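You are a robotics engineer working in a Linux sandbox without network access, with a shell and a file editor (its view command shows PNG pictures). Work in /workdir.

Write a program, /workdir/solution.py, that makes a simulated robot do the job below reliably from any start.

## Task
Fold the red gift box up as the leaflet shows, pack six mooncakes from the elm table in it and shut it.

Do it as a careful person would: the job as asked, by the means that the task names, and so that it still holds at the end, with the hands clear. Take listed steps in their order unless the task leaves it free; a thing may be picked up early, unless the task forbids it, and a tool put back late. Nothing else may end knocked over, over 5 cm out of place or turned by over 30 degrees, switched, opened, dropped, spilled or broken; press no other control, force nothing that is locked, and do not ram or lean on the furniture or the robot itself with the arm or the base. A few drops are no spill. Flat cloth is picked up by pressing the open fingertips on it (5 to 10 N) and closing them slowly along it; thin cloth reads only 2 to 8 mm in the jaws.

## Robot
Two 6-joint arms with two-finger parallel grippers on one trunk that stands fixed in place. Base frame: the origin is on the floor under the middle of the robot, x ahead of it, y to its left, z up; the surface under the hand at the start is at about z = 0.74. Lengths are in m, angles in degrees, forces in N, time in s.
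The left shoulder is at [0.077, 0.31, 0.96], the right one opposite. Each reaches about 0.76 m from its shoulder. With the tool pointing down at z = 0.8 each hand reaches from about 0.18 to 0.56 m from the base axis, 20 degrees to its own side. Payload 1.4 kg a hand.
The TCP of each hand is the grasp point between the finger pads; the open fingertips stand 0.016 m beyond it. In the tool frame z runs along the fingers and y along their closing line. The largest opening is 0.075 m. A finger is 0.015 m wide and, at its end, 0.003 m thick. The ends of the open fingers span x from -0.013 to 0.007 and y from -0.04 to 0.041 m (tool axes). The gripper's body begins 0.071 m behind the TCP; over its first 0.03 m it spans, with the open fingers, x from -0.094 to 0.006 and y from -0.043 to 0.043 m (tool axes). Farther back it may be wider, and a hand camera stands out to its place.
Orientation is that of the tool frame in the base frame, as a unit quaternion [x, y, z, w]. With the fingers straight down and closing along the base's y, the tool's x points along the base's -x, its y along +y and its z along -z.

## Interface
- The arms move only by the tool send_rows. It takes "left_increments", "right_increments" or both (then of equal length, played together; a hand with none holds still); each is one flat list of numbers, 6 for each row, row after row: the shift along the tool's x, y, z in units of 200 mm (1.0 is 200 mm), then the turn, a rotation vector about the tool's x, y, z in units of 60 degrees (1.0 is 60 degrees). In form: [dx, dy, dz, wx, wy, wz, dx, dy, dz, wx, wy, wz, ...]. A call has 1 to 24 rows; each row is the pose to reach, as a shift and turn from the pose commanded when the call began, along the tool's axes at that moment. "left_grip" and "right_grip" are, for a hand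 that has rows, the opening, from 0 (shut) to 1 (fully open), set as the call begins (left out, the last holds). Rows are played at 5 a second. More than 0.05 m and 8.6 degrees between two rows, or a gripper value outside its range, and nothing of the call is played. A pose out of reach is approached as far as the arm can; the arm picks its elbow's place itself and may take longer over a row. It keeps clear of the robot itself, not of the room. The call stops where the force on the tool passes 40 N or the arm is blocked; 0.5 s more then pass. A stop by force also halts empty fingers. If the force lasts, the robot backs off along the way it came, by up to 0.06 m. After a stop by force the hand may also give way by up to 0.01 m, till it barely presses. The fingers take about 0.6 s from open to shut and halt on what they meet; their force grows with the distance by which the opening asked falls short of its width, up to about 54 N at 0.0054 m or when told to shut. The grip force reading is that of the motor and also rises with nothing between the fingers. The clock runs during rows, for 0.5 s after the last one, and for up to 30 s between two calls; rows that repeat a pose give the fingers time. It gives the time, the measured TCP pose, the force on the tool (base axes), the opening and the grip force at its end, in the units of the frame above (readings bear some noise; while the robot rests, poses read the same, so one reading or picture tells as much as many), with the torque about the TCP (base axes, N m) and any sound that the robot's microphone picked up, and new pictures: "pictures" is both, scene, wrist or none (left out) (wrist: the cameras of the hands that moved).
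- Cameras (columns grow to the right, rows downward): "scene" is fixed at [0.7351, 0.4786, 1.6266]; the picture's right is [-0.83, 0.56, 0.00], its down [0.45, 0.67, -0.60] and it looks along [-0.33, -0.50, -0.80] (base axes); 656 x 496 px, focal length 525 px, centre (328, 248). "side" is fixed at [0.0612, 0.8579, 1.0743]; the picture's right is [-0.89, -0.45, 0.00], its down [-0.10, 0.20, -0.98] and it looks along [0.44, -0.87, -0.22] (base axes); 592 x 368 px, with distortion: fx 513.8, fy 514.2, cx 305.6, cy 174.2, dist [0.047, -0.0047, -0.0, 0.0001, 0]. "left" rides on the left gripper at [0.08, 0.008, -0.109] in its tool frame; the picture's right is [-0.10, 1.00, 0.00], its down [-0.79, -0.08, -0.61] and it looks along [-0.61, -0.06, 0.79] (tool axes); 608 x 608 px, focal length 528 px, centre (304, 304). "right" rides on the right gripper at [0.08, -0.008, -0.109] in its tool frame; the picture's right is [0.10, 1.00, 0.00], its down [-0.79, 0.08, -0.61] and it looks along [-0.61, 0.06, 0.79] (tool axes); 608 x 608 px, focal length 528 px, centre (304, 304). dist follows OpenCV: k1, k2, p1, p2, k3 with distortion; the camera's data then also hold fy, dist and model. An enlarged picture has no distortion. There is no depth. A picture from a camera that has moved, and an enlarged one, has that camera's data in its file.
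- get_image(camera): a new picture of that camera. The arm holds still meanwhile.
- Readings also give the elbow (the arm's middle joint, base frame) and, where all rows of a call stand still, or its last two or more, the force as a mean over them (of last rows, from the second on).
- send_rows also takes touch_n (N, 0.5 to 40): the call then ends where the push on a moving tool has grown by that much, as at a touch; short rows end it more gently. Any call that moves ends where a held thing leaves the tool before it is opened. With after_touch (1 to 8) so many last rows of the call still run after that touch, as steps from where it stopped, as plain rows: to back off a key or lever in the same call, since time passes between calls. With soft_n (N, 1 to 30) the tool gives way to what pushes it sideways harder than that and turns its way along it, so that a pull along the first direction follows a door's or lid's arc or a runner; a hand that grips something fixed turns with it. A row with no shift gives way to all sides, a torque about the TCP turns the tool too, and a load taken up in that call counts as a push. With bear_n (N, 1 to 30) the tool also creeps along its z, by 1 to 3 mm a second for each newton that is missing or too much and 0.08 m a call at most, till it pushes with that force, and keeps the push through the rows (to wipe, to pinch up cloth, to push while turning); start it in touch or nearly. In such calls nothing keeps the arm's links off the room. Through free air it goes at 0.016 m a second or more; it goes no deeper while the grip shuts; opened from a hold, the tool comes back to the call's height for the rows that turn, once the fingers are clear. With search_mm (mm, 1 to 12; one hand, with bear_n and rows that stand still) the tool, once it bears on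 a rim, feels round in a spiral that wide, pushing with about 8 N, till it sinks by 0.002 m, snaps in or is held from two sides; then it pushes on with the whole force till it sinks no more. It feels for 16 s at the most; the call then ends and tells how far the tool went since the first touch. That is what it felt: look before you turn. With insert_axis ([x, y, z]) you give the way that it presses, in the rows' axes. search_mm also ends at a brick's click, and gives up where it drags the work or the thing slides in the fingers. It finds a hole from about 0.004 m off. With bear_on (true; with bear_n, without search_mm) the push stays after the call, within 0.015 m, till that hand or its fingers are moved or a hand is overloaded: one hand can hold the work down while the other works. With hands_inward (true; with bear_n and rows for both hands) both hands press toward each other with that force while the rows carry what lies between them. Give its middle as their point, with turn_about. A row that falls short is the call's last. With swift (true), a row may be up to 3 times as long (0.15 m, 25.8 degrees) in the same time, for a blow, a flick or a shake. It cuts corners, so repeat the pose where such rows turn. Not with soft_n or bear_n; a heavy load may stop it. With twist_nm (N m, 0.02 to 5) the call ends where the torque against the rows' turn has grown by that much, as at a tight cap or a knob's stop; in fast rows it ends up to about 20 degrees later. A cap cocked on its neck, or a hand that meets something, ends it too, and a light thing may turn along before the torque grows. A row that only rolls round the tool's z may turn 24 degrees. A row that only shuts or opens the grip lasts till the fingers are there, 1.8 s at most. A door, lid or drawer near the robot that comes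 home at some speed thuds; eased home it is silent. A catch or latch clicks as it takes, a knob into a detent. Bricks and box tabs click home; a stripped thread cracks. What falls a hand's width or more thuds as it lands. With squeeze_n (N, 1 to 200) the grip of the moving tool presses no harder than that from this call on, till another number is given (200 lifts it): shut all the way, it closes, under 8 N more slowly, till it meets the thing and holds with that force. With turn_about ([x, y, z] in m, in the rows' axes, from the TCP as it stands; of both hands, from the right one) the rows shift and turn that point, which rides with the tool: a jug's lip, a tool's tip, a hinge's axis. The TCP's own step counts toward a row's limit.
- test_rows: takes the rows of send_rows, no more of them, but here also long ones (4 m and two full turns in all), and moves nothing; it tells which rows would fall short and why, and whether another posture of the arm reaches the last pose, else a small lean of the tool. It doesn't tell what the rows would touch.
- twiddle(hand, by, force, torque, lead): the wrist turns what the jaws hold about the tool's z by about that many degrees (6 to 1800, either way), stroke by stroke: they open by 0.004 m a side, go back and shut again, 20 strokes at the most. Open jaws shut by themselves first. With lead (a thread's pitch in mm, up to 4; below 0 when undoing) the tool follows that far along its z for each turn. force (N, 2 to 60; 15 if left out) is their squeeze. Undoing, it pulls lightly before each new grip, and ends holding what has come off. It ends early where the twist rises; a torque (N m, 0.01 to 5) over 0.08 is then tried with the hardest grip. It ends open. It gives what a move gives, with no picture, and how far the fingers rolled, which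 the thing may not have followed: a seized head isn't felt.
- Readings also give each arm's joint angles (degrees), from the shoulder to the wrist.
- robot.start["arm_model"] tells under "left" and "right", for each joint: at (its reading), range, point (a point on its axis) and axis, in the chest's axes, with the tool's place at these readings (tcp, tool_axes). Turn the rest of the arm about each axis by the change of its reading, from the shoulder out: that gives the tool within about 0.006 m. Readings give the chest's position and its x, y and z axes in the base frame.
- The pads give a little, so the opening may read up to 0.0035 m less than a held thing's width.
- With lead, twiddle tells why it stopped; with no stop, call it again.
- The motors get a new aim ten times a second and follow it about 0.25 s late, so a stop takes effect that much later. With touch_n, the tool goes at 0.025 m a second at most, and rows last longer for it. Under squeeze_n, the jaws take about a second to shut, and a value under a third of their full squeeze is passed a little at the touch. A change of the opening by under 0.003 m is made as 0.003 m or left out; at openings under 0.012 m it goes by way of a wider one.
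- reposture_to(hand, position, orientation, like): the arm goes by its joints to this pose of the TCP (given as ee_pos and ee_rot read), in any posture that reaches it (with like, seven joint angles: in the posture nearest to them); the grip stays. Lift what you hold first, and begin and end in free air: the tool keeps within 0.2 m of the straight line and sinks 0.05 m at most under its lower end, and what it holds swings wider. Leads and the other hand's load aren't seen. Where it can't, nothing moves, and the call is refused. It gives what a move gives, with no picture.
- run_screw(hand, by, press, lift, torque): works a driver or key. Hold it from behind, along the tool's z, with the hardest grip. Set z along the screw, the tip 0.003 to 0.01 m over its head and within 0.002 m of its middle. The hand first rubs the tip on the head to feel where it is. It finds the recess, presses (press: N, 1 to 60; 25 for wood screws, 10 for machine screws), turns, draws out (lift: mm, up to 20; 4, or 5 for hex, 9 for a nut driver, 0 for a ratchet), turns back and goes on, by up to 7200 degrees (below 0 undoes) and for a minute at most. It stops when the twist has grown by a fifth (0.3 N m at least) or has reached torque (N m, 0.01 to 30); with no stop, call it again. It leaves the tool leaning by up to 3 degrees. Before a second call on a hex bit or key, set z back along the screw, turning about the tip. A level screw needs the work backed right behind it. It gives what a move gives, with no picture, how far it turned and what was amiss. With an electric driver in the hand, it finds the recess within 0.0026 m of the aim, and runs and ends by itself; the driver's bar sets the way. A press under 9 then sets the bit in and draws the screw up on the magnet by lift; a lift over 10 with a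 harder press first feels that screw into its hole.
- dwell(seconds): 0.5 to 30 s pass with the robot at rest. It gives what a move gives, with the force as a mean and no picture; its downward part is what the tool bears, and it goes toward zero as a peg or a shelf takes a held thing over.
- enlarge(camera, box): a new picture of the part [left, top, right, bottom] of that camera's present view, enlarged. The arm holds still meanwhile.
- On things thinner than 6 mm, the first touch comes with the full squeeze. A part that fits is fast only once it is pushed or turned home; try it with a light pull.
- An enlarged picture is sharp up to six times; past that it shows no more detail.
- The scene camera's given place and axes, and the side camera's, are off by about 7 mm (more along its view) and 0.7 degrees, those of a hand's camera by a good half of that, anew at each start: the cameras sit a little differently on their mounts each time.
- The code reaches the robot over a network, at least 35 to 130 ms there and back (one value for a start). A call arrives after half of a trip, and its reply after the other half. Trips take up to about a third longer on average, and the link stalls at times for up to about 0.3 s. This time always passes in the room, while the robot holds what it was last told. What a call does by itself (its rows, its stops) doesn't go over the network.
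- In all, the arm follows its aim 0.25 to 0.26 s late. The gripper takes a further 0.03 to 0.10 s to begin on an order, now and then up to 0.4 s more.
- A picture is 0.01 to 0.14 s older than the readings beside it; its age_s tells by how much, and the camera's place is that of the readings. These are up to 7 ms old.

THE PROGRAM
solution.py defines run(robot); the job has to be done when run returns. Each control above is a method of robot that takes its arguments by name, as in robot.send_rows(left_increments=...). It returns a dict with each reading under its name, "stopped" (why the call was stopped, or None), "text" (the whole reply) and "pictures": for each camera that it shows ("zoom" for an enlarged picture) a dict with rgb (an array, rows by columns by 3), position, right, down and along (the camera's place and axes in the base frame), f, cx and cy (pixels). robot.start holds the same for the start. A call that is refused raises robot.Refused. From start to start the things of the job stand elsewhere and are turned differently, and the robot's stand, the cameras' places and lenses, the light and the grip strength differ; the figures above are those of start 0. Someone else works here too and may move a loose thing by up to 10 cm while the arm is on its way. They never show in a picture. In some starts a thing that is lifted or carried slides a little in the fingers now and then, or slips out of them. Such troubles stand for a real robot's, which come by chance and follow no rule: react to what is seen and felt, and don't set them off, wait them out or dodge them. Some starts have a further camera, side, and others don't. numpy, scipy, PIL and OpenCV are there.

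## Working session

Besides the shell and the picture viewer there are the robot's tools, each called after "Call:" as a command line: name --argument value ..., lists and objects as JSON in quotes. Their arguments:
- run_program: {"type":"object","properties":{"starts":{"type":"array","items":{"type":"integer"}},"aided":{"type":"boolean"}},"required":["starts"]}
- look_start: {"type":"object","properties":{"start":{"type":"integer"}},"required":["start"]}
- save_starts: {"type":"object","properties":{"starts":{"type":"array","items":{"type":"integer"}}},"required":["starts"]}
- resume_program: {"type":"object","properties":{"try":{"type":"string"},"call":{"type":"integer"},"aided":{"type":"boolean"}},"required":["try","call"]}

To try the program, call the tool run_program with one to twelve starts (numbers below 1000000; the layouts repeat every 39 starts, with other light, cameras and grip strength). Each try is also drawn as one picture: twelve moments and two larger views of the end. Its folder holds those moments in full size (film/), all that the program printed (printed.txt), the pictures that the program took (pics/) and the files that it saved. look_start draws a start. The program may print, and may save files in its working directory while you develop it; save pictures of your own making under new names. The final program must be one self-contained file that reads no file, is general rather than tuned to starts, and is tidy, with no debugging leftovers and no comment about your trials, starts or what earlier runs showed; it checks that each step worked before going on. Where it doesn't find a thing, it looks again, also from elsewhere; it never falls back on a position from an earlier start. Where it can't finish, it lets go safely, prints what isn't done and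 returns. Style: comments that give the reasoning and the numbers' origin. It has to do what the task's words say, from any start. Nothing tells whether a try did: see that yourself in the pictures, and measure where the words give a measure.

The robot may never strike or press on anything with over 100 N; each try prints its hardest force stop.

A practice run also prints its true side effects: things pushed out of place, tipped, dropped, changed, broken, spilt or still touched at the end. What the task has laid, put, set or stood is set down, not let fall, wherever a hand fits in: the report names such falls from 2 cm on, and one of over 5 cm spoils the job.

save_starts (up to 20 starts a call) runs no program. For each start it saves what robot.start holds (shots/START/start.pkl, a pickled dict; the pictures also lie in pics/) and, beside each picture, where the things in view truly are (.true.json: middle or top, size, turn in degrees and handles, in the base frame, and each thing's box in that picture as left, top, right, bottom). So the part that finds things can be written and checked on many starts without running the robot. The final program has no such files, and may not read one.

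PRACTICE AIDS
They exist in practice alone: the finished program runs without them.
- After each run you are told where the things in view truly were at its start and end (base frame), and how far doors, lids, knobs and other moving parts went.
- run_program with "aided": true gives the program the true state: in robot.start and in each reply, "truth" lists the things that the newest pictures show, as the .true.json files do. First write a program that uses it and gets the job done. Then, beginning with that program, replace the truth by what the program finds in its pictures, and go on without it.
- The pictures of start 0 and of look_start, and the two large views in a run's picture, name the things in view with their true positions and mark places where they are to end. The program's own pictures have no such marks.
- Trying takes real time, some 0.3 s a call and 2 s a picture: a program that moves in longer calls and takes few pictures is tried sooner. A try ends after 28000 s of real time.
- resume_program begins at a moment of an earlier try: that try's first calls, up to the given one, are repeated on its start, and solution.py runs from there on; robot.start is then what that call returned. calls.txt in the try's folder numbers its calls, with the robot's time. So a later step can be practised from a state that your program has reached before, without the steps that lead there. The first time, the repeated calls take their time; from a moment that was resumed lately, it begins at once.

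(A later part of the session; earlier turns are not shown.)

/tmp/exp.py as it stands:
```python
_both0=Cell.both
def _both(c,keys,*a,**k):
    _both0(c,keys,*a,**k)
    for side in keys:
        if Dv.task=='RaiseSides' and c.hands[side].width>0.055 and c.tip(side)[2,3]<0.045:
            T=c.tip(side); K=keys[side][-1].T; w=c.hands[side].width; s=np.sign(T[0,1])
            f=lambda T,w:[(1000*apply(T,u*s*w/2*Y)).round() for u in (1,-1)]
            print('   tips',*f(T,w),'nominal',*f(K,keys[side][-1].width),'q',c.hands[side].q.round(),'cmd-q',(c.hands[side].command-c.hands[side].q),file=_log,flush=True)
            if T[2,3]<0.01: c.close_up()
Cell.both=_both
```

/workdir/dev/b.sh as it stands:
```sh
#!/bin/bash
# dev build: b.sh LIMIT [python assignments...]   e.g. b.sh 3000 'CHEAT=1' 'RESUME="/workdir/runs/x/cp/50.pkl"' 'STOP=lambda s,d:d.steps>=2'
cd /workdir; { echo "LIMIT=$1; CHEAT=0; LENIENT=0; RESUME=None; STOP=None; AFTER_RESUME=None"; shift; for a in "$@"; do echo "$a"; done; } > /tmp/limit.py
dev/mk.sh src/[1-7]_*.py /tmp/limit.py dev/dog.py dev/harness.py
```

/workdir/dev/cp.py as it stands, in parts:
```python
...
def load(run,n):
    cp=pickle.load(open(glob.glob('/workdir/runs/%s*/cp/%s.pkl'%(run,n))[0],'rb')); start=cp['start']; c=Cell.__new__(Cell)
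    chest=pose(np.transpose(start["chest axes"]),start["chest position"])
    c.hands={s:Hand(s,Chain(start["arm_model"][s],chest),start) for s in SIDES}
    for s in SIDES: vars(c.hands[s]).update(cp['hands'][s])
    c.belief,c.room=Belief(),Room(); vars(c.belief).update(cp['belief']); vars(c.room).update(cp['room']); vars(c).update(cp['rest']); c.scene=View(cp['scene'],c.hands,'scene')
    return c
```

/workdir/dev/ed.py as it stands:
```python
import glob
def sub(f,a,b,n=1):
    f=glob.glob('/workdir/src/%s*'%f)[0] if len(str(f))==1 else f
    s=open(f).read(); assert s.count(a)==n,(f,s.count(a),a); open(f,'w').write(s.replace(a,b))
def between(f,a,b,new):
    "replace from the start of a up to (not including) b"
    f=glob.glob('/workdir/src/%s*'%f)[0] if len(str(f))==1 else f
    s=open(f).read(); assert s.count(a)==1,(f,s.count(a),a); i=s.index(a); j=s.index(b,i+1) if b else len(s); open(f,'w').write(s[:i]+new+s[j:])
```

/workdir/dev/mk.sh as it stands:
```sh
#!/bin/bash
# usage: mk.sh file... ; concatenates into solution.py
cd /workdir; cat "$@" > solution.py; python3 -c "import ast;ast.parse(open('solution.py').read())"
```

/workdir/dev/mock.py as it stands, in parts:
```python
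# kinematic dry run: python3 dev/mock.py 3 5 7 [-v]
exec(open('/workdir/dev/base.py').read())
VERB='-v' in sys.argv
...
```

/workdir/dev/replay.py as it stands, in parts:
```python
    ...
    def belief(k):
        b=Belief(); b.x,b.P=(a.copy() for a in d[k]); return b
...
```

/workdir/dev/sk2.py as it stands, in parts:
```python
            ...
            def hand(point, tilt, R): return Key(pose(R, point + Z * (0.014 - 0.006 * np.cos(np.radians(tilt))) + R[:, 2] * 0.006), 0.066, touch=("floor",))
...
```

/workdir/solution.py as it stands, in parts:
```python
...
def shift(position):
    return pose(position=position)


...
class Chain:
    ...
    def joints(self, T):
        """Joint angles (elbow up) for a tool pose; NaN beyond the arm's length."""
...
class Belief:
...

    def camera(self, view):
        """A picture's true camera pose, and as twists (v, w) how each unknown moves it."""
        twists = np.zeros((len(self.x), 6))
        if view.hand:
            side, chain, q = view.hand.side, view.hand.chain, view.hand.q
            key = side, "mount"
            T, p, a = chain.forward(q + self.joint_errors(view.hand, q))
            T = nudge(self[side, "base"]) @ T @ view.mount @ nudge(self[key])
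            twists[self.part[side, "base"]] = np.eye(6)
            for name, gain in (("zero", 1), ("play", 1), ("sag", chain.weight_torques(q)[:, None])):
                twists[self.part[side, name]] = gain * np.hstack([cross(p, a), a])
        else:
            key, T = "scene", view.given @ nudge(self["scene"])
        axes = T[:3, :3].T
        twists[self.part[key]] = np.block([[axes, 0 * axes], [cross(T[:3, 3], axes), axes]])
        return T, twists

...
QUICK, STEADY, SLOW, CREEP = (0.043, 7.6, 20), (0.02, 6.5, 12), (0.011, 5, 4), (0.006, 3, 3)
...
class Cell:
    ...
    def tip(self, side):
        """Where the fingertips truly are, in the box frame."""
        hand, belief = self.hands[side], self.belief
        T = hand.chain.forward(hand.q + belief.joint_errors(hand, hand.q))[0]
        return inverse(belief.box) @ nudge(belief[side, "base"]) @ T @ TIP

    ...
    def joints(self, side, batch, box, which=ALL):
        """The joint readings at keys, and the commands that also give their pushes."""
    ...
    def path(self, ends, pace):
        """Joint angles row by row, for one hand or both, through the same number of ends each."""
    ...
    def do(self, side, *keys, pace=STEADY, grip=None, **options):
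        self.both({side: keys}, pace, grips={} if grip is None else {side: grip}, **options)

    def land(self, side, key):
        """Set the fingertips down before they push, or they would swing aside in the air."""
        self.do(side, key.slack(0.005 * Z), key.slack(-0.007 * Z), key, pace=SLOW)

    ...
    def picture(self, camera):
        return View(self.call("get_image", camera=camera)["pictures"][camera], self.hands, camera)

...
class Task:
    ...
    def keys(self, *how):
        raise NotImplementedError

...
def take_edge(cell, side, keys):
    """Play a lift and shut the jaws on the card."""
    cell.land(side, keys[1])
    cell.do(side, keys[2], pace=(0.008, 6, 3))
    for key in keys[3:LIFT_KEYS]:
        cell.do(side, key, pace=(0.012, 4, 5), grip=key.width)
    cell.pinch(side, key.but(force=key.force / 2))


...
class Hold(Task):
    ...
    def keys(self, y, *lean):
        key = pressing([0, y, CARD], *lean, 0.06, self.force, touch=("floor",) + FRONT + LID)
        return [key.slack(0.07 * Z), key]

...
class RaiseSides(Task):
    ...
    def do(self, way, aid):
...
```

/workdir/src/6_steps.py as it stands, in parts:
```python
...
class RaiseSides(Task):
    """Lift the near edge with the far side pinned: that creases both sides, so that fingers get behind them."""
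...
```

```bash
cd /workdir; python3 - <<'E'
import sys; sys.path.insert(0,'/workdir/dev')
from ed import *
sub(6,'''    """Play a lift and shut the jaws on the card."""
    cell.land(side, keys[1])
''','''    """Play a lift and shut the jaws on the card, which is so thin that the finger has to feel for the table."""
    cell.land(side, keys[1])
    for _ in range(3):
        sunk = keys[1].T[2, 3] - cell.tip(side)[2, 3]
        if sunk > 0.002:
            cell.belief.raise_hand(cell.hands[side], sunk)
            cell.do(side, keys[1], pace=SLOW, hold=1)
''')
sub(4,'''    def camera(self, view):
''','''    def raise_hand(self, hand, by):
        """A hand is so much higher than it seems. That is put down to play, so it holds till its next picture."""
        self[hand.side, "play"] += np.radians(np.nan_to_num(hand.chain.joints(shift(by * Z) @ hand.read) - hand.q))

    def camera(self, view):
''')
E
dev/b.sh 1200 'LENIENT=1' 'STOP=lambda s,d:d.task not in ("RaiseSides","Drag") or d.__dict__.get("rs") or (d.task=="RaiseSides" and setattr(d,"rs",1))' "$(cat /tmp/exp.py)"; python3 -c "import ast;ast.parse(open('solution.py').read())" && echo ok
```

```text
ok
```

Call:
run_program --starts '[125,129,134,92]' --aided true

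```text
start 125: the program ran to its end; ended at 109 s after 63 calls; force stops 0; side effects: none; picture: runs/122_start125/film.png
truly, at the start (base frame, m): red gift box middle [0.482, 0.062, 0.741], turned 169.0 degrees; mooncake middle [0.742, -0.255, 0.753], turned -6.0 degrees; red gift box inside top [0.482, 0.06, 0.743], turned 169.0 degrees; mooncake middle [0.55, -0.263, 0.753], turned -21.0 degrees; mooncake middle [0.468, -0.255, 0.753], turned -67.0 degrees; mooncake middle [0.717, 0.33, 0.753], turned -18.0 degrees; mooncake middle [0.561, 0.317, 0.753], turned -76.0 degrees; mooncake middle [0.447, 0.293, 0.753], turned -110.0 degrees; red gift box right lid wing middle [0.342, -0.102, 0.741], turned to 0.0 degrees (shut 90.0, open 0.0); red gift box right back ear middle [0.35, -0.009, 0.741], turned to 0.0 degrees (shut 90.0, open 0.0); wide green plug middle [0.422, 0.609, 0.744], turned -107.0 degrees; green lead middle [0.443, 0.495, 0.742]; red gift box lid middle [0.448, -0.119, 0.741], turned to 0.0 degrees (shut 90.0, open 0.0); red gift box back wall middle [0.464, -0.031, 0.741], turned to -0.0 degrees (shut 90.0, open 0.0); small green plug middle [0.464, 0.607, 0.744], turned 88.0 degrees; red gift box right side middle [0.367, 0.083, 0.741], turned to 0.0 degrees (shut 90.0, open 0.0)
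truly, at the end (base frame, m): red gift box middle [0.438, 0.065, 0.742], turned 160.0 degrees; mooncake middle [0.742, -0.255, 0.753], turned -6.0 degrees; red gift box inside top [0.437, 0.064, 0.743], turned 160.0 degrees; mooncake middle [0.55, -0.263, 0.753], turned -21.0 degrees; mooncake middle [0.467, -0.259, 0.753], turned -66.0 degrees; mooncake middle [0.717, 0.33, 0.753], turned -18.0 degrees; mooncake middle [0.561, 0.317, 0.753], turned -76.0 degrees; mooncake middle [0.447, 0.293, 0.753], turned -110.0 degrees; red gift box lid flap middle [0.344, -0.188, 0.742], turned to 0.0 degrees (shut 90.0, open 0.0); red gift box right front ear middle [0.361, 0.196, 0.742], turned to 0.1 degrees (shut 90.0, open 0.0); red gift box lid middle [0.374, -0.108, 0.742], turned to -0.0 degrees (shut 90.0, open 0.0); red gift box right lid wing middle [0.272, -0.073, 0.742], turned to 0.0 degrees (shut 90.0, open 0.0); red gift box right side middle [0.328, 0.106, 0.742], turned to 0.1 degrees (shut 90.0, open 0.0); red gift box left lid wing middle [0.473, -0.148, 0.742], turned to 0.0 degrees (shut 90.0, open 0.0); red gift box back wall middle [0.405, -0.024, 0.742], turned to 0.0 degrees (shut 90.0, open 0.0); red gift box right back ear middle [0.295, 0.017, 0.742], turned to 0.0 degrees (shut 90.0, open 0.0)
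truly, parts that move: red gift box right lid wing turns from 90 (shut) to 0 (open) degrees: 0 at the start, 0 to 0 on the way, 0 at the end; red gift box right back ear turns from 90 (shut) to 0 (open) degrees: 0 at the start, 0 to 0 on the way, 0 at the end; red gift box lid turns from 90 (shut) to 0 (open) degrees: 0 at the start, 0 to 0 on the way, -0 at the end; red gift box back wall turns from 90 (shut) to 0 (open) degrees: -0 at the start, -0 to -0 on the way, 0 at the end; red gift box right side turns from 90 (shut) to 0 (open) degrees: 0 at the start, 0 to 0.1 on the way, 0.1 at the end; red gift box lid flap turns from 90 (shut) to 0 (open) degrees: 0 at the start, 0 to 0 on the way, 0 at the end; red gift box right front ear turns from 90 (shut) to 0 (open) degrees: 0 at the start, 0 to 0.1 on the way, 0.1 at the end; red gift box inner wall turns from 90 (shut) to 0 (open) degrees: 0 at the start, 0 to 0 on the way, -0 at the end
RaiseSides: the left jaws don't hold what they should

start 129: the program ran to its end; ended at 95 s after 54 calls; force stops 0; side effects: none; picture: runs/122_start129/film.png
truly, at the start (base frame, m): red gift box middle [0.515, 0.106, 0.741], turned 152.0 degrees; mooncake middle [0.483, 0.341, 0.753], turned -86.0 degrees; red gift box inside top [0.514, 0.104, 0.743], turned 152.0 degrees; mooncake middle [0.75, -0.204, 0.753], turned 56.0 degrees; mooncake middle [0.445, -0.264, 0.753], turned -95.0 degrees; mooncake middle [0.589, 0.342, 0.753], turned -48.0 degrees; mooncake middle [0.553, -0.258, 0.753], turned 5.0 degrees; mooncake middle [0.675, 0.338, 0.753], turned -13.0 degrees; red gift box right lid wing middle [0.331, -0.008, 0.741], turned to 0.0 degrees (shut 90.0, open 0.0); red gift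 box lid flap middle [0.387, -0.131, 0.741], turned to 0.0 degrees (shut 90.0, open 0.0); wide green plug middle [0.472, 0.609, 0.744], turned -107.0 degrees; red gift box lid middle [0.427, -0.057, 0.741], turned to -0.0 degrees (shut 90.0, open 0.0); green lead middle [0.493, 0.495, 0.742]; red gift box right back ear middle [0.367, 0.078, 0.741], turned to 0.0 degrees (shut 90.0, open 0.0); small green plug middle [0.514, 0.607, 0.744], turned 88.0 degrees; red gift box back wall middle [0.47, 0.022, 0.741], turned to -0.0 degrees (shut 90.0, open 0.0)
truly, at the end (base frame, m): red gift box middle [0.474, 0.012, 0.742], turned 147.0 degrees; mooncake middle [0.483, 0.341, 0.753], turned -86.0 degrees; red gift box inside top [0.474, 0.011, 0.743], turned 147.0 degrees; mooncake middle [0.75, -0.204, 0.753], turned 56.0 degrees; mooncake middle [0.442, -0.276, 0.753], turned -88.0 degrees; mooncake middle [0.589, 0.342, 0.753], turned -48.0 degrees; mooncake middle [0.553, -0.258, 0.753], turned 5.0 degrees; mooncake middle [0.675, 0.338, 0.753], turned -13.0 degrees; red gift box lid flap middle [0.328, -0.214, 0.742], turned to 0.0 degrees (shut 90.0, open 0.0); red gift box lid middle [0.374, -0.143, 0.742], turned to -0.0 degrees (shut 90.0, open 0.0); red gift box right lid wing middle [0.283, -0.086, 0.742], turned to 0.0 degrees (shut 90.0, open 0.0); red gift box left lid wing middle [0.463, -0.203, 0.742], turned to 0.4 degrees (shut 90.0, open 0.0); red gift box back wall middle [0.423, -0.067, 0.742], turned to 0.0 degrees (shut 90.0, open 0.0); red gift box right back ear middle [0.325, -0.003, 0.742], turned to -0.0 degrees (shut 90.0, open 0.0); red gift box right front ear middle [0.429, 0.157, 0.742], turned to 0.0 degrees (shut 90.0, open 0.0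); red gift box left back ear middle [0.521, -0.13, 0.742], turned to 0.4 degrees (shut 90.0, open 0.0)
truly, parts that move: red gift box right lid wing turns from 90 (shut) to 0 (open) degrees: 0 at the start, 0 to 0 on the way, 0 at the end; red gift box lid flap turns from 90 (shut) to 0 (open) degrees: 0 at the start, 0 to 0 on the way, 0 at the end; red gift box lid turns from 90 (shut) to 0 (open) degrees: -0 at the start, -0 to -0 on the way, -0 at the end; red gift box right back ear turns from 90 (shut) to 0 (open) degrees: 0 at the start, 0 to 0 on the way, -0 at the end; red gift box back wall turns from 90 (shut) to 0 (open) degrees: -0 at the start, -0 to 0.6 on the way, 0 at the end; red gift box left lid wing turns from 90 (shut) to 0 (open) degrees: 0 at the start, 0 to 0.4 on the way, 0.4 at the end; red gift box right front ear turns from 90 (shut) to 0 (open) degrees: 0 at the start, 0 to 0.1 on the way, 0 at the end; red gift box right side turns from 90 (shut) to 0 (open) degrees: 0 at the start, 0 to 0.2 on the way, 0.2 at the end
RaiseSides: the left jaws don't hold what they should

start 134: the program ran to its end; ended at 91 s after 55 calls; force stops 0; side effects: none; picture: runs/122_start134/film.png
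truly, at the start (base frame, m): red gift box middle [0.432, 0.096, 0.741], turned -177.0 degrees; mooncake middle [0.487, 0.358, 0.753], turned -25.0 degrees; red gift box inside top [0.432, 0.095, 0.743], turned -177.0 degrees; mooncake middle [0.601, 0.34, 0.753], turned -12.0 degrees; mooncake middle [0.4, 0.337, 0.753], turned -90.0 degrees; mooncake middle [0.405, -0.287, 0.753], turned -83.0 degrees; mooncake middle [0.66, -0.165, 0.753], turned 48.0 degrees; mooncake middle [0.473, -0.298, 0.753], turned 1.0 degrees; red gift box right lid wing middle [0.334, -0.096, 0.741], turned to 0.0 degrees (shut 90.0, open 0.0); red gift box right back ear middle [0.32, -0.003, 0.741], turned to 0.0 degrees (shut 90.0, open 0.0); wide green plug middle [0.372, 0.609, 0.744], turned -107.0 degrees; green lead middle [0.393, 0.495, 0.742]; small green plug middle [0.414, 0.607, 0.744], turned 88.0 degrees; red gift box lid middle [0.441, -0.088, 0.741], turned to 0.0 degrees (shut 90.0, open 0.0); red gift box back wall middle [0.437, 0.002, 0.741], turned to -0.0 degrees (shut 90.0, open 0.0); wide yellow plug middle [0.452, 0.609, 0.744], turned -21.0 degrees
truly, at the end (base frame, m): red gift box middle [0.408, 0.047, 0.742], turned 168.0 degrees; mooncake middle [0.487, 0.358, 0.753], turned -25.0 degrees; red gift box inside top [0.408, 0.046, 0.743], turned 168.0 degrees; mooncake middle [0.601, 0.34, 0.753], turned -12.0 degrees; mooncake middle [0.4, 0.337, 0.753], turned -90.0 degrees; mooncake middle [0.405, -0.287, 0.753], turned -83.0 degrees; mooncake middle [0.66, -0.165, 0.753], turned 48.0 degrees; mooncake middle [0.473, -0.298, 0.753], turned 1.0 degrees; red gift box lid flap middle [0.35, -0.216, 0.742], turned to 0.0 degrees (shut 90.0, open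 0.0); red gift box lid middle [0.368, -0.133, 0.742], turned to -0.0 degrees (shut 90.0, open 0.0); red gift box right lid wing middle [0.263, -0.112, 0.742], turned to 0.1 degrees (shut 90.0, open 0.0); red gift box right front ear middle [0.315, 0.167, 0.742], turned to 0.0 degrees (shut 90.0, open 0.0); red gift box back wall middle [0.388, -0.045, 0.742], turned to 0.0 degrees (shut 90.0, open 0.0); red gift box left lid wing middle [0.473, -0.159, 0.742], turned to 0.0 degrees (shut 90.0, open 0.0); red gift box right back ear middle [0.274, -0.019, 0.742], turned to 0.2 degrees (shut 90.0, open 0.0); red gift box right side middle [0.294, 0.072, 0.742], turned to 0.2 degrees (shut 90.0, open 0.0)
truly, parts that move: red gift box right lid wing turns from 90 (shut) to 0 (open) degrees: 0 at the start, 0 to 0.1 on the way, 0.1 at the end; red gift box right back ear turns from 90 (shut) to 0 (open) degrees: 0 at the start, 0 to 0.2 on the way, 0.2 at the end; red gift box lid turns from 90 (shut) to 0 (open) degrees: 0 at the start, -0.1 to 0 on the way, -0 at the end; red gift box back wall turns from 90 (shut) to 0 (open) degrees: -0 at the start, -0 to 0.1 on the way, 0 at the end; red gift box right front ear turns from 90 (shut) to 0 (open) degrees: 0 at the start, 0 to 0 on the way, 0 at the end; red gift box inner wall turns from 90 (shut) to 0 (open) degrees: 0 at the start, 0 to 0 on the way, -0 at the end; red gift box wall top turns from 90 (shut) to 0 (open) degrees: -0 at the start, -0 to 0.1 on the way, 0.1 at the end; red gift box lid flap turns from 90 (shut) to 0 (open) degrees: 0 at the start, 0 to 0 on the way, 0 at the end
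RaiseSides: the left jaws don't hold what they should

start 92: the program ran to its end; ended at 119 s after 67 calls; force stops 0; side effects: none; picture: runs/122_start92/film.png
truly, at the start (base frame, m): red gift box middle [0.503, 0.068, 0.742], turned 170.0 degrees; mooncake middle [0.571, -0.279, 0.753], turned 38.0 degrees; red gift box inside top [0.503, 0.067, 0.743], turned 170.0 degrees; mooncake middle [0.431, -0.335, 0.753], turned -5.0 degrees; mooncake middle [0.604, 0.269, 0.753], turned 3.0 degrees; mooncake middle [0.354, -0.298, 0.753], turned -41.0 degrees; mooncake middle [0.406, 0.282, 0.753], turned -58.0 degrees; mooncake middle [0.505, 0.305, 0.753], turned -48.0 degrees; red gift box right front ear middle [0.404, 0.183, 0.741], turned to 0.0 degrees (shut 90.0, open 0.0); red gift box right lid wing middle [0.366, -0.098, 0.741], turned to 0.0 degrees (shut 90.0, open 0.0); red gift box lid flap middle [0.458, -0.197, 0.741], turned to 0.0 degrees (shut 90.0, open 0.0); red gift box right side middle [0.387, 0.088, 0.742], turned to 0.0 degrees (shut 90.0, open 0.0); red gift box lid middle [0.472, -0.113, 0.741], turned to 0.0 degrees (shut 90.0, open 0.0); red gift box wall top middle [0.523, 0.185, 0.741], turned to 0.0 degrees (shut 90.0, open 0.0); red gift box front wall middle [0.519, 0.162, 0.742], turned to 0.0 degrees (shut 90.0, open 0.0); red gift box inner wall middle [0.527, 0.209, 0.741], turned to 0.0 degrees (shut 90.0, open 0.0)
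truly, at the end (base frame, m): red gift box middle [0.452, 0.048, 0.741], turned 164.0 degrees; mooncake middle [0.571, -0.279, 0.753], turned 38.0 degrees; red gift box inside top [0.452, 0.046, 0.743], turned 164.0 degrees; mooncake middle [0.431, -0.335, 0.753], turned -5.0 degrees; mooncake middle [0.604, 0.269, 0.753], turned 3.0 degrees; mooncake middle [0.354, -0.298, 0.753], turned -41.0 degrees; mooncake middle [0.406, 0.282, 0.753], turned -58.0 degrees; mooncake middle [0.505, 0.305, 0.753], turned -48.0 degrees; red gift box right front ear middle [0.374, 0.17, 0.758], turned to 0.1 degrees (shut 90.0, open 0.0); red gift box lid flap middle [0.379, -0.211, 0.746], turned to 0.1 degrees (shut 90.0, open 0.0); red gift box right lid wing middle [0.298, -0.103, 0.744], turned to 0.1 degrees (shut 90.0, open 0.0); red gift box right side middle [0.347, 0.078, 0.758], turned to 52.2 degrees (shut 90.0, open 0.0); red gift box lid middle [0.402, -0.129, 0.744], turned to -0.5 degrees (shut 90.0, open 0.0); green lead middle [0.393, 0.445, 0.742]; red gift box inner wall middle [0.491, 0.185, 0.743], turned to 0.0 degrees (shut 90.0, open 0.0); red gift box right back ear middle [0.322, -0.013, 0.758], turned to 0.0 degrees (shut 90.0, open 0.0)
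truly, parts that move: red gift box right front ear turns from 90 (shut) to 0 (open) degrees: 0 at the start, 0 to 0.1 on the way, 0.1 at the end; red gift box right lid wing turns from 90 (shut) to 0 (open) degrees: 0 at the start, 0 to 0.1 on the way, 0.1 at the end; red gift box lid flap turns from 90 (shut) to 0 (open) degrees: 0 at the start, 0 to 0.1 on the way, 0.1 at the end; red gift box right side turns from 90 (shut) to 0 (open) degrees: 0 at the start, 0 to 93.1 on the way, 52.2 at the end; red gift box lid turns from 90 (shut) to 0 (open) degrees: 0 at the start, -0.5 to 1.9 on the way, -0.5 at the end; red gift box wall top turns from 90 (shut) to 0 (open) degrees: 0 at the start, 0 to 0.1 on the way, 0.1 at the end; red gift box front wall turns from 90 (shut) to 0 (open) degrees: 0 at the start, 0 to 1.2 on the way, 0.9 at the end; red gift box inner wall turns from 90 (shut) to 0 (open) degrees: 0 at the start, 0 to 0 on the way, 0 at the end
```

```bash
cd /workdir; for s in 125 129 134 92; do sed -n '/^## RaiseSides/,$p' runs/122_start$s/calls.log | grep -v "get_image\|enlarge" | cut -c1-200 | sed -n 1,22p; done
```

```text
## RaiseSides@38 0.39 left ((30, 30), 74, 0.03, -30, 1) (0.045, 35, 270, 0)  [real 77 cpu 15]
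39 77 l[10] [116. -32.  56.] w69.6 F[ 1. -1.  0.] r[10] [-104.   48.   56.] w0.0 F[ 1.  1. -1.] B(0,4,-1)   
## glance ('right',) err(0,-5,0.8)   (np.float64(59.20167068895519), np.float64(62.45533888899274))
41 82 r[17] [-104.   46.    3.] w0.0 F[ 1.  0. 16.] B(-1,3,-1)   
## glance ('left',) err(1,-3,0.4)   (np.float64(34.53382660924718), np.float64(35.36670645550569))
43 84 l[8] [116. -32.  -1.] w69.6 F[-1.  1.  0.] B(-1,3,-0)   
   tips [150. -29.  -5.] [ 81. -36.   3.] nominal [150. -30.   0.] [ 80. -37.   8.] q [ 39.  30. 124.  19.  92. -66.] cmd-q [-0.1  0.2  0.4  0.4 -0.8  0.2]
45 85 l[2] [115. -33.   4.] w69.6 F[2. 0. 7.] B(-1,3,-0)   
   tips [149. -29.  -0.] [ 81. -36.   8.] nominal [150. -30.   0.] [ 80. -37.   8.] q [ 39.  30. 124.  18.  92. -65.] cmd-q [-0.1  1.2  0.5 -0.6 -0.9  0.1]
47 88 l[7] [104. -32.   5.] w70.0 F[ 8. -0.  4.] B(-1,3,-0)   
   tips [139. -28.   0.] [ 70. -36.   9.] nominal [138. -30.   0.] [ 68. -37.   8.] q [ 39.  32. 121.  19.  91. -66.] cmd-q [-0.4  0.6 -1.2 -5.7  0.7 -1.2]
49 89 l[3] [ 82. -27.  30.] w59.7 F[-1.  0. -1.] B(-0,3,-0)   
   tips [111. -24.  23.] [ 53. -30.  36.] nominal [137. -30.  19.] [ 78. -36.  27.] q [ 39.  27. 121.  18.  92. -67.] cmd-q [-0.1 -0.2 -0.5 -1.2  1.  -0.1]
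50 92 l[8] [ 70. -33.  43.] w59.7 F[-1. -0. -1.] B(-0,3,-0)   
   tips [ 98. -31.  35.] [ 41. -36.  52.] nominal [137. -30.  26.] [ 78. -36.  34.] q [ 22.  22. 129.   9.  61. -83.] cmd-q [-0.3 -0.3  0.2 -0.  -0.2  0. ]
51 93 l[3] [ 76. -29.  48.] w44.9 F[ 0.  0. -1.] B(-0,3,-0)   
52 95 l[5] [ 77. -31.  95.] w29.7 F[-1.  0. -2.] B(-0,3,-0)   
53 96 l[5] [ 72. -33. 144.] w18.8 F[-0. -0.  1.] B(-0,3,-0)   
54 98 l[3] [ 60. -32. 124.] w18.8 F[ 1. -0. -1.] B(-0,3,-0)   
55 99 l[6] [ 70. -31. 116.] w0.0 F[0. 0. 0.] B(-0,3,-0)   
##   TROUBLE@55 the left jaws don't hold what they should in ['do:1797', 'take_edge:1643', 'pinch:1248']
56 101 l[3] [ 70. -31. 116.] w24.1 F[-0. -1. -0.] B(-0,3,-0)   
## RaiseSides@29 0.71 left ((30, 30), 55, 0.03, -30, 1) (0.045, 20, 270, 0)  [real 63 cpu 13]
30 64 l[12] [114. -33.  55.] w69.8 F[3. 0. 0.] r[12] [-106.   44.   57.] w0.0 F[1. 1. 0.] B(-5,-9,1)   
## glance ('right',) err(5,9,-0.6)   (np.float64(55.176611358445996), np.float64(57.69867328257343))
32 68 r[15] [-104.   46.    0.] w0.0 F[-1. -2. 14.] B(-5,-9,1)   
## glance ('left',) err(5,9,-0.9)   (np.float64(34.74854616432361), np.float64(35.37527436969719))
34 71 l[8] [114. -32.  -2.] w69.8 F[1. 1. 3.] B(-5,-9,1)   
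   tips [148. -29.  -6.] [ 79. -36.   2.] nominal [150. -30.   0.] [ 80. -37.   8.] q [ 39.  38. 110.  24.  89. -78.] cmd-q [ 0.   0.4  0.9  0.5 -0.8  0.1]
36 72 l[2] [114. -31.   4.] w69.6 F[1. 0. 6.] B(-5,-9,1)   
   tips [148. -28.  -0.] [ 80. -35.   8.] nominal [150. -30.   0.] [ 80. -37.   8.] q [ 39.  38. 110.  24.  89. -78.] cmd-q [-0.1  1.2  1.  -0.5 -0.8  0.1]
38 74 l[7] [108. -31.   5.] w69.8 F[9. 0. 5.] B(-5,-9,1)   
   tips [142. -28.   2.] [ 73. -35.   9.] nominal [138. -30.   0.] [ 68. -37.   8.] q [ 39.  39. 106.  27.  90. -78.] cmd-q [-0.3  0.5 -0.4 -7.7 -0.3 -1.4]
40 76 l[3] [109. -30.  19.] w60.1 F[ 3. -1. -2.] B(-2,-10,1 t2) sF2  
   tips [138. -27.  15.] [ 79. -33.  22.] nominal [137. -30.  19.] [ 78. -36.  27.] q [ 39.  37. 107.  28.  89. -78.] cmd-q [-0.3 -1.5 -0.6 -6.5  0.9 -1.1]
41 78 l[8] [ 80. -34.  37.] w59.8 F[ 1. -0. -1.] B(-4,-13,-1) sF-0  
   tips [109. -32.  30.] [ 51. -37.  44.] nominal [137. -30.  26.] [ 78. -36.  34.] q [ 24.  34. 109.  23.  58. -94.] cmd-q [-0.3 -0.7 -0.1 -1.3 -0.3 -0.4]
42 79 l[3] [ 78. -30.  48.] w44.9 F[-2. -2. -1.] B(-4,-13,-1)   
43 81 l[5] [ 78. -32.  93.] w29.8 F[-3. -1. -1.] B(-4,-13,-1)   
44 82 l[5] [ 72. -32. 141.] w18.7 F[ 1.  0. -1.] B(-4,-13,-1)   
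45 83 l[2] [ 62. -32. 122.] w18.7 F[1. 0. 0.] B(-4,-13,-1)   
46 85 l[6] [ 71. -31. 116.] w0.0 F[-1. -0. -0.] B(-4,-13,-1)   
##   TROUBLE@46 the left jaws don't hold what they should in ['do:1797', 'take_edge:1643', 'pinch:1248']
47 86 l[3] [ 70. -31. 116.] w24.0 F[ 0. -0.  1.] B(-4,-13,-1)   
## RaiseSides@29 0.69 left ((38, 22), 74, 0, -30, 1) (0.045, 35, 300, 0)  [real 61 cpu 16]
30 60 l[10] [118.  -2.  55.] w69.7 F[1. 0. 1.] r[10] [-106.   46.   57.] w0.0 F[1. 0. 0.] B(2,-3,-0)   
31 64 dwell {'seconds': 3.5} 
## glance ('right',) err(-2,3,0.4)   (np.float64(82.09671457462316), np.float64(89.27008881619956))
33 67 r[14] [-107.   46.    3.] w0.0 F[-1. -0. 16.] B(2,-3,-0)   
## glance ('left',) err(-1,5,0.1)   (np.float64(37.33407524014164), np.float64(38.340836513227856))
35 70 l[8] [114.  -3.  -1.] w69.7 F[-2.  1.  2.] B(1,-5,-0)   
   tips [148.   1.  -5.] [79. -7.  3.] nominal [150.   0.   0.] [80. -7.  8.] q [ 52.  34. 117.  24.  97. -45.] cmd-q [ 0.   0.4  0.4  0.2 -0.7  0. ]
37 71 l[2] [114.  -3.   4.] w69.7 F[1. 1. 6.] B(1,-5,-0)   
   tips [148.   1.  -1.] [80. -7.  8.] nominal [150.   0.   0.] [80. -7.  8.] q [ 52.  34. 117.  24.  97. -45.] cmd-q [ 0.   1.2  0.5 -0.7 -0.7  0. ]
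39 72 l[6] [109.  -3.   5.] w70.0 F[9. 1. 4.] B(1,-5,-0)   
   tips [144.   0.   1.] [75. -7.  9.] nominal [138.   0.   0.] [68. -7.  8.] q [ 52.  35. 115.  27.  97. -45.] cmd-q [-1.3  0.5 -0.8 -6.3  1.6 -1.9]
41 74 l[3] [92.  2. 24.] w60.1 F[ 0.  0. -0.] B(4,-5,-0)   
   tips [121.   5.  19.] [62. -2. 30.] nominal [137.   0.  19.] [78. -6. 27.] q [ 51.  32. 115.  25.  98. -46.] cmd-q [-0.4 -0.3 -1.2 -0.9  0.9 -1.3]
42 76 l[8] [73.  0. 43.] w60.1 F[ 1.  1. -1.] B(4,-5,-0)   
   tips [102.   4.  35.] [44. -3. 51.] nominal [137.   0.  26.] [77. -6. 34.] q [ 37.  19. 135.  -2.  72. -58.] cmd-q [-0.3 -0.3 -0.  -0.  -0.7 -0.4]
43 77 l[3] [79.  5. 50.] w44.9 F[-1. -1.  0.] B(4,-5,-0)   
44 79 l[6] [ 73.   3. 111.] w30.0 F[-1.  1.  0.] B(4,-5,-0)   
45 80 l[5] [ 56.  -2. 162.] w19.0 F[-0. -1. -1.] B(4,-5,-0)   
46 81 l[2] [ 46.  -1. 144.] w19.0 F[ 1. -0.  1.] B(4,-5,-0)   
47 83 l[6] [ 57.  -1. 136.] w0.0 F[-0. -1. -0.] B(4,-5,-0)   
##   TROUBLE@47 the left jaws don't hold what they should in ['do:1797', 'take_edge:1643', 'pinch:1248']
## RaiseSides@38 0.89 left ((38, 22), 74, 0, -30, 1) (0.045, 35, 270, 0)  [real 69 cpu 13]
39 70 l[13] [114.  -3.  56.] w70.0 F[ 0. -0.  1.] r[13] [-107.   47.   55.] w0.0 F[1. 1. 1.] B(-8,-2,0)   
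## glance ('right',) err(9,1,-0.1)   (np.float64(58.24144609592675), np.float64(62.83006344817175))
41 74 r[17] [-105.   48.    0.] w0.0 F[-2. -2. 13.] B(-9,-1,0)   
## glance ('left',) err(9,1,-0.2)   (np.float64(36.62993526193706), np.float64(36.982897198044604))
43 76 l[8] [114.  -3.   4.] w69.9 F[ 2. -1.  6.] B(-9,-1,0)   
   tips [148.   1.  -0.] [79. -7.  8.] nominal [150.   0.   0.] [80. -7.  8.] q [ 47.  34. 115.  22.  92. -47.] cmd-q [ 0.   0.9  1.3 -1.3 -0.8 -0.3]
45 78 l[6] [101.  -2.   5.] w70.3 F[ 6. -1.  6.] B(-9,-1,0)   
   tips [136.   2.   0.] [67. -6. 10.] nominal [138.   0.   0.] [68. -7.  8.] q [ 47.  35. 113.  22.  92. -48.] cmd-q [-0.7  0.6 -0.9 -4.8  1.2 -1.5]
47 80 l[3] [104.  -3.  18.] w60.6 F[ 4. -1. -1.] B(-11,-2,-1 t3) sF3  
   tips [134.  -0.  14.] [74. -7. 22.] nominal [137.   0.  19.] [78. -6. 27.] q [ 47.  33. 113.  25.  93. -48.] cmd-q [-0.3 -1.6 -0.6 -4.2  1.7 -0.9]
48 82 l[8] [102.  -3.  28.] w60.6 F[ 2.  1. -1.] B(-12,-2,-1 t6) sF6 ba2  
   tips [132.   1.  24.] [73. -6. 32.] nominal [137.   0.  26.] [77. -6. 34.] q [ 33.  22. 131.   4.  64. -60.] cmd-q [-0.8 -1.1 -0.9 -4.4  0.5 -1.2]
49 83 l[3] [108.   1.  36.] w44.9 F[ 3.  0. -0.] B(-12,-3,-2 t8) sF8  
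50 85 l[6] [97. -2. 97.] w30.1 F[ 0. -0. -1.] B(-21,-4,-2 t23) sN3 sF23 ba6 wF2  
51 86 l[5] [ 71.  -4. 149.] w19.2 F[ 2.  0. -2.] B(-33,-4,-2 t38) sF38 ba11 wF4  
52 87 l[2] [ 61.  -2. 134.] w19.3 F[ 0. -1.  1.] B(-34,-4,-2 t39)   
53 89 l[6] [ 61.  -0. 134.] w2.1 F[ 2. -1.  1.] B(-32,-4,-2 t36) sN29  
54 91 l[4] [ 22.   0. 173.] w2.1 F[ 5. -0. -3.] B(-50,-3,-2 t51) sN27 sF49 ba15 wF10  
55 98 dwell {'seconds': 7} ba15 sN27 sF49 wF10
56 101 r[9] [-105.   47.   49.] w0.0 F[ 1.  0. -1.] B(-57,-2,-2 t48) sN30 ba6 sF32 li2 wF2  
57 104 r[13] [ 94. 328. 242.] w75.0 F[-0. -0.  0.] B(-61,-2,-2 t49) sN28  
```

```bash
cd /workdir; ls runs/122_start125/pics | tail -8; ls runs/122_start129/pics | tail -8; python3 - <<'E'
import pickle,glob
for s in (125,129,134,92):
    f=sorted(glob.glob('runs/122_start%d/cp/*.pkl'%s))[-1]
    import sys
    try:
        cp=pickle.load(open(f,'rb')); print(s,cp['room']['edge'])
    except Exception as e: print(e)
E
sed -n '/def survey/,/def missing/p' src/4_sight.py
```

```text
060_zoom.json
060_zoom.png
077_zoom.json
077_zoom.png
078_left.json
078_left.png
079_right.json
079_right.png
048_zoom.json
048_zoom.png
064_zoom.json
064_zoom.png
065_left.json
065_left.png
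066_right.json
066_right.png
125 0.31800000000000017
129 0.3440000000000002
134 0.27000000000000013
92 0.2600000000000001
    def survey(self, belief, views):
        """Nothing makes a cell look like the table but the table, so one picture's word is enough."""
        seen = table = np.zeros(CELLS.shape[:2], bool)
        for view in views:
            free, warm, _ = from_above(belief, view, TABLE)
            seen, table = seen | free, table | (free & (warm > -0.25))
        (x, y), (box_x, box_y) = np.moveaxis(CELLS, -1, 0), belief.box[:2, 3]

        def border(values, where, start):
            """Coming from a start on the table, the last value at which the table shows."""
            lines = np.unique(values[where & (values <= start)])[::-2]
            shown = np.array([table[line].sum() > 0.5 * seen[line].sum() > 5
                              for line in (where & (values == value) for value in lines)])
            return lines[ndimage.binary_opening(shown, np.ones(6))].min(initial=start)

        self.edge = border(x, abs(y - box_y) < 0.25, box_x)
        self.end = min(border(y, abs(x - self.edge - 0.15) < 0.12, box_y), self.NARROWEST)
        standing = disc_mean(seen & ~table & (x > self.edge + 0.25) & (y > self.end + 0.04), 14 * MM) > 0.9
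        standing = disc_mean(standing, 12 * MM) > 0.001
        # The leaflet leans back from its foot, and rises by less than 1.5 in 1.
        depth = np.cumsum(standing, 0) * CELL
        face = np.dstack([CELLS, TABLE + 1.5 * depth])[::5, ::7][(standing & (depth < 0.13))[::5, ::7]]
        self.leaflet = face if len(face) else self.leaflet

    @property
    def missing(self):
```

```bash
cd /workdir; ls runs/122_start125/pics | tr '\n' ' '; python3 - <<'E'
from PIL import Image
import glob
ims=[]
for s in (125,129):
    fs=sorted(glob.glob('runs/122_start%d/pics/*_zoom.png'%s))
    print(fs)
    ims.append(Image.open(fs[-3]).convert('RGB'))
W=sum(i.width for i in ims); H=max(i.height for i in ims)
o=Image.new('RGB',(W,H)); x=0
for i in ims: o.paste(i,(x,0)); x+=i.width
o.save('view/a.png'); print(o.size)
E
```

```text
000_left.json 000_left.png 000_right.json 000_right.png 000_scene.json 000_scene.png 000_side.json 000_side.png 003_scene.json 003_scene.png 004_left.json 004_left.png 005_right.json 005_right.png 006_zoom.json 006_zoom.png 008_left.json 008_left.png 011_left.json 011_left.png 013_left.json 013_left.png 017_right.json 017_right.png 020_right.json 020_right.png 022_right.json 022_right.png 025_zoom.json 025_zoom.png 028_left.json 028_left.png 034_zoom.json 034_zoom.png 036_left.json 036_left.png 037_right.json 037_right.png 040_left.json 040_left.png 046_zoom.json 046_zoom.png 047_left.json 047_left.png 048_right.json 048_right.png 051_right.json 051_right.png 053_left.json 053_left.png 056_zoom.json 056_zoom.png 058_zoom.json 058_zoom.png 060_zoom.json 060_zoom.png 077_zoom.json 077_zoom.png 078_left.json 078_left.png 079_right.json 079_right.png ['runs/122_start125/pics/006_zoom.png', 'runs/122_start125/pics/025_zoom.png', 'runs/122_start125/pics/034_zoom.png',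 'runs/122_start125/pics/046_zoom.png', 'runs/122_start125/pics/056_zoom.png', 'runs/122_start125/pics/058_zoom.png', 'runs/122_start125/pics/060_zoom.png', 'runs/122_start125/pics/077_zoom.png']
['runs/122_start129/pics/005_zoom.png', 'runs/122_start129/pics/024_zoom.png', 'runs/122_start129/pics/034_zoom.png', 'runs/122_start129/pics/043_zoom.png', 'runs/122_start129/pics/045_zoom.png', 'runs/122_start129/pics/048_zoom.png', 'runs/122_start129/pics/064_zoom.png']
(1312, 496)
```

View /workdir/view/a.png

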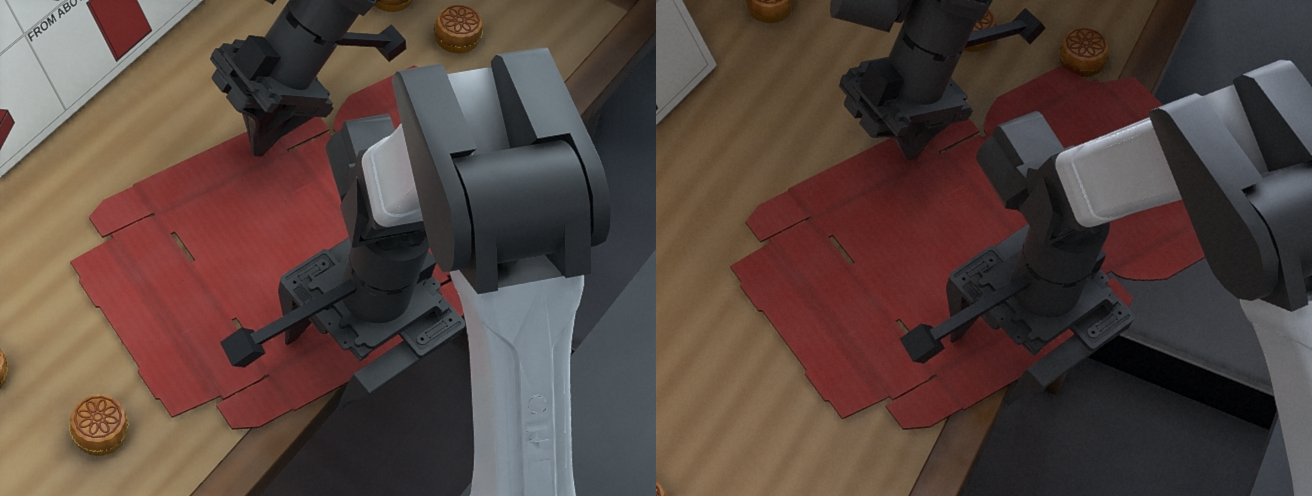

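```bash
cd /workdir; python3 - <<'E'
import sys; sys.path.insert(0,'/workdir/dev')
from ed import *
sub(6,'''    """Play a lift and shut the jaws on the card, which is so thin that the finger has to feel for the table."""
    cell.land(side, keys[1])
    for _ in range(3):
        sunk = keys[1].T[2, 3] - cell.tip(side)[2, 3]
        if sunk > 0.002:
            cell.belief.raise_hand(cell.hands[side], sunk)
            cell.do(side, keys[1], pace=SLOW, hold=1)
''','''    """Play a lift and shut the jaws on the card."""
    cell.land(side, keys[1])
''')
sub(4,'''    def raise_hand(self, hand, by):
        """A hand is so much higher than it seems. That is put down to play, so it holds till its next picture."""
        self[hand.side, "play"] += np.radians(np.nan_to_num(hand.chain.joints(shift(by * Z) @ hand.read) - hand.q))

''','')
E
python3 - <<'E'
import re,glob,pickle,numpy as np,os
out=[]
for f in sorted(glob.glob('runs/10[037]_start*/calls.log')):
    L=open(f).read().split('\n')
    cps=sorted(glob.glob(os.path.dirname(f)+'/cp/*.pkl'),key=lambda p:int(os.path.basename(p)[:-4]))
    if not cps: continue
    edge=pickle.load(open(cps[0],'rb'))['room']['edge']
    for i,l in enumerate(L):
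        if l.startswith('## RaiseSides@'):
            seg=[x for x in L[i+1:i+25] if not x.startswith('##')]
            z=[re.search(r'\[\d+\] \[([^\]]*)\] w(?:69|70)\.\d F\[([^\]]*)\]',x) for x in seg]
            z=[m for m in z if m][1]
            B=[x for x in L[:i] if 'B(0.' in x][-1]; bx,by,yaw=map(float,re.search(r'B\((0\.[^)]*)\)',B)[1].split(','))
            p=[float(v) for v in z[1].split()]; px,py=(p[0]+34)/1000,(p[1]+3.5*np.sign(float(re.search(r', (-?30), -?1\)',l)[1]))*-1)/1000
            a=np.radians(yaw); x=bx+px*np.cos(a)-py*np.sin(a)
            out.append((round((x-edge)*1000),f[5:17],edge.round(3),p[2],any('TROUBLE' in x for x in L[i+1:i+32])))
for o in sorted(out): print(*o)
E
```

```text
-13 107_start133 0.272 -1.0 False
-10 107_start125 0.318 -1.0 True
-8 100_start92/ 0.26 -1.0 True
-7 107_start125 0.318 -1.0 False
-6 100_start92/ 0.26 -1.0 True
-6 107_start125 0.318 -1.0 True
-5 103_start65/ 0.268 -2.0 False
-4 100_start65/ 0.268 -2.0 True
-2 107_start127 0.27 -0.0 True
-1 107_start134 0.27 -1.0 True
1 100_start63/ 0.32 6.0 False
1 107_start127 0.27 5.0 False
3 107_start129 0.344 -2.0 False
3 107_start134 0.27 5.0 False
9 107_start129 0.344 -2.0 True
11 103_start122 0.322 5.0 False
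18 107_start126 0.262 4.0 False
19 100_start65/ 0.268 4.0 False
19 100_start68/ 0.25 -1.0 True
20 103_start123 0.276 5.0 False
27 107_start132 0.26 4.0 False
28 100_start92/ 0.26 5.0 False
29 100_start68/ 0.25 5.0 False
29 100_start70/ 0.266 5.0 False
34 107_start131 0.262 4.0 False
41 107_start128 0.306 4.0 False
50 100_start72/ 0.222 6.0 False
50 103_start124 0.198 6.0 False
50 107_start130 0.212 5.0 False
51 103_start119 0.26 5.0 False
52 100_start76/ 0.214 5.0 False
55 103_start118 0.316 5.0 False
59 100_start77/ 0.214 5.0 False
60 100_start67/ 0.21 6.0 False
66 103_start120 0.168 6.0 False
71 103_start121 0.17 5.0 False
94 100_start64/ 0.26 4.0 False
94 103_start64/ 0.26 4.0 False
131 103_start117 0.268 5.0 False
```

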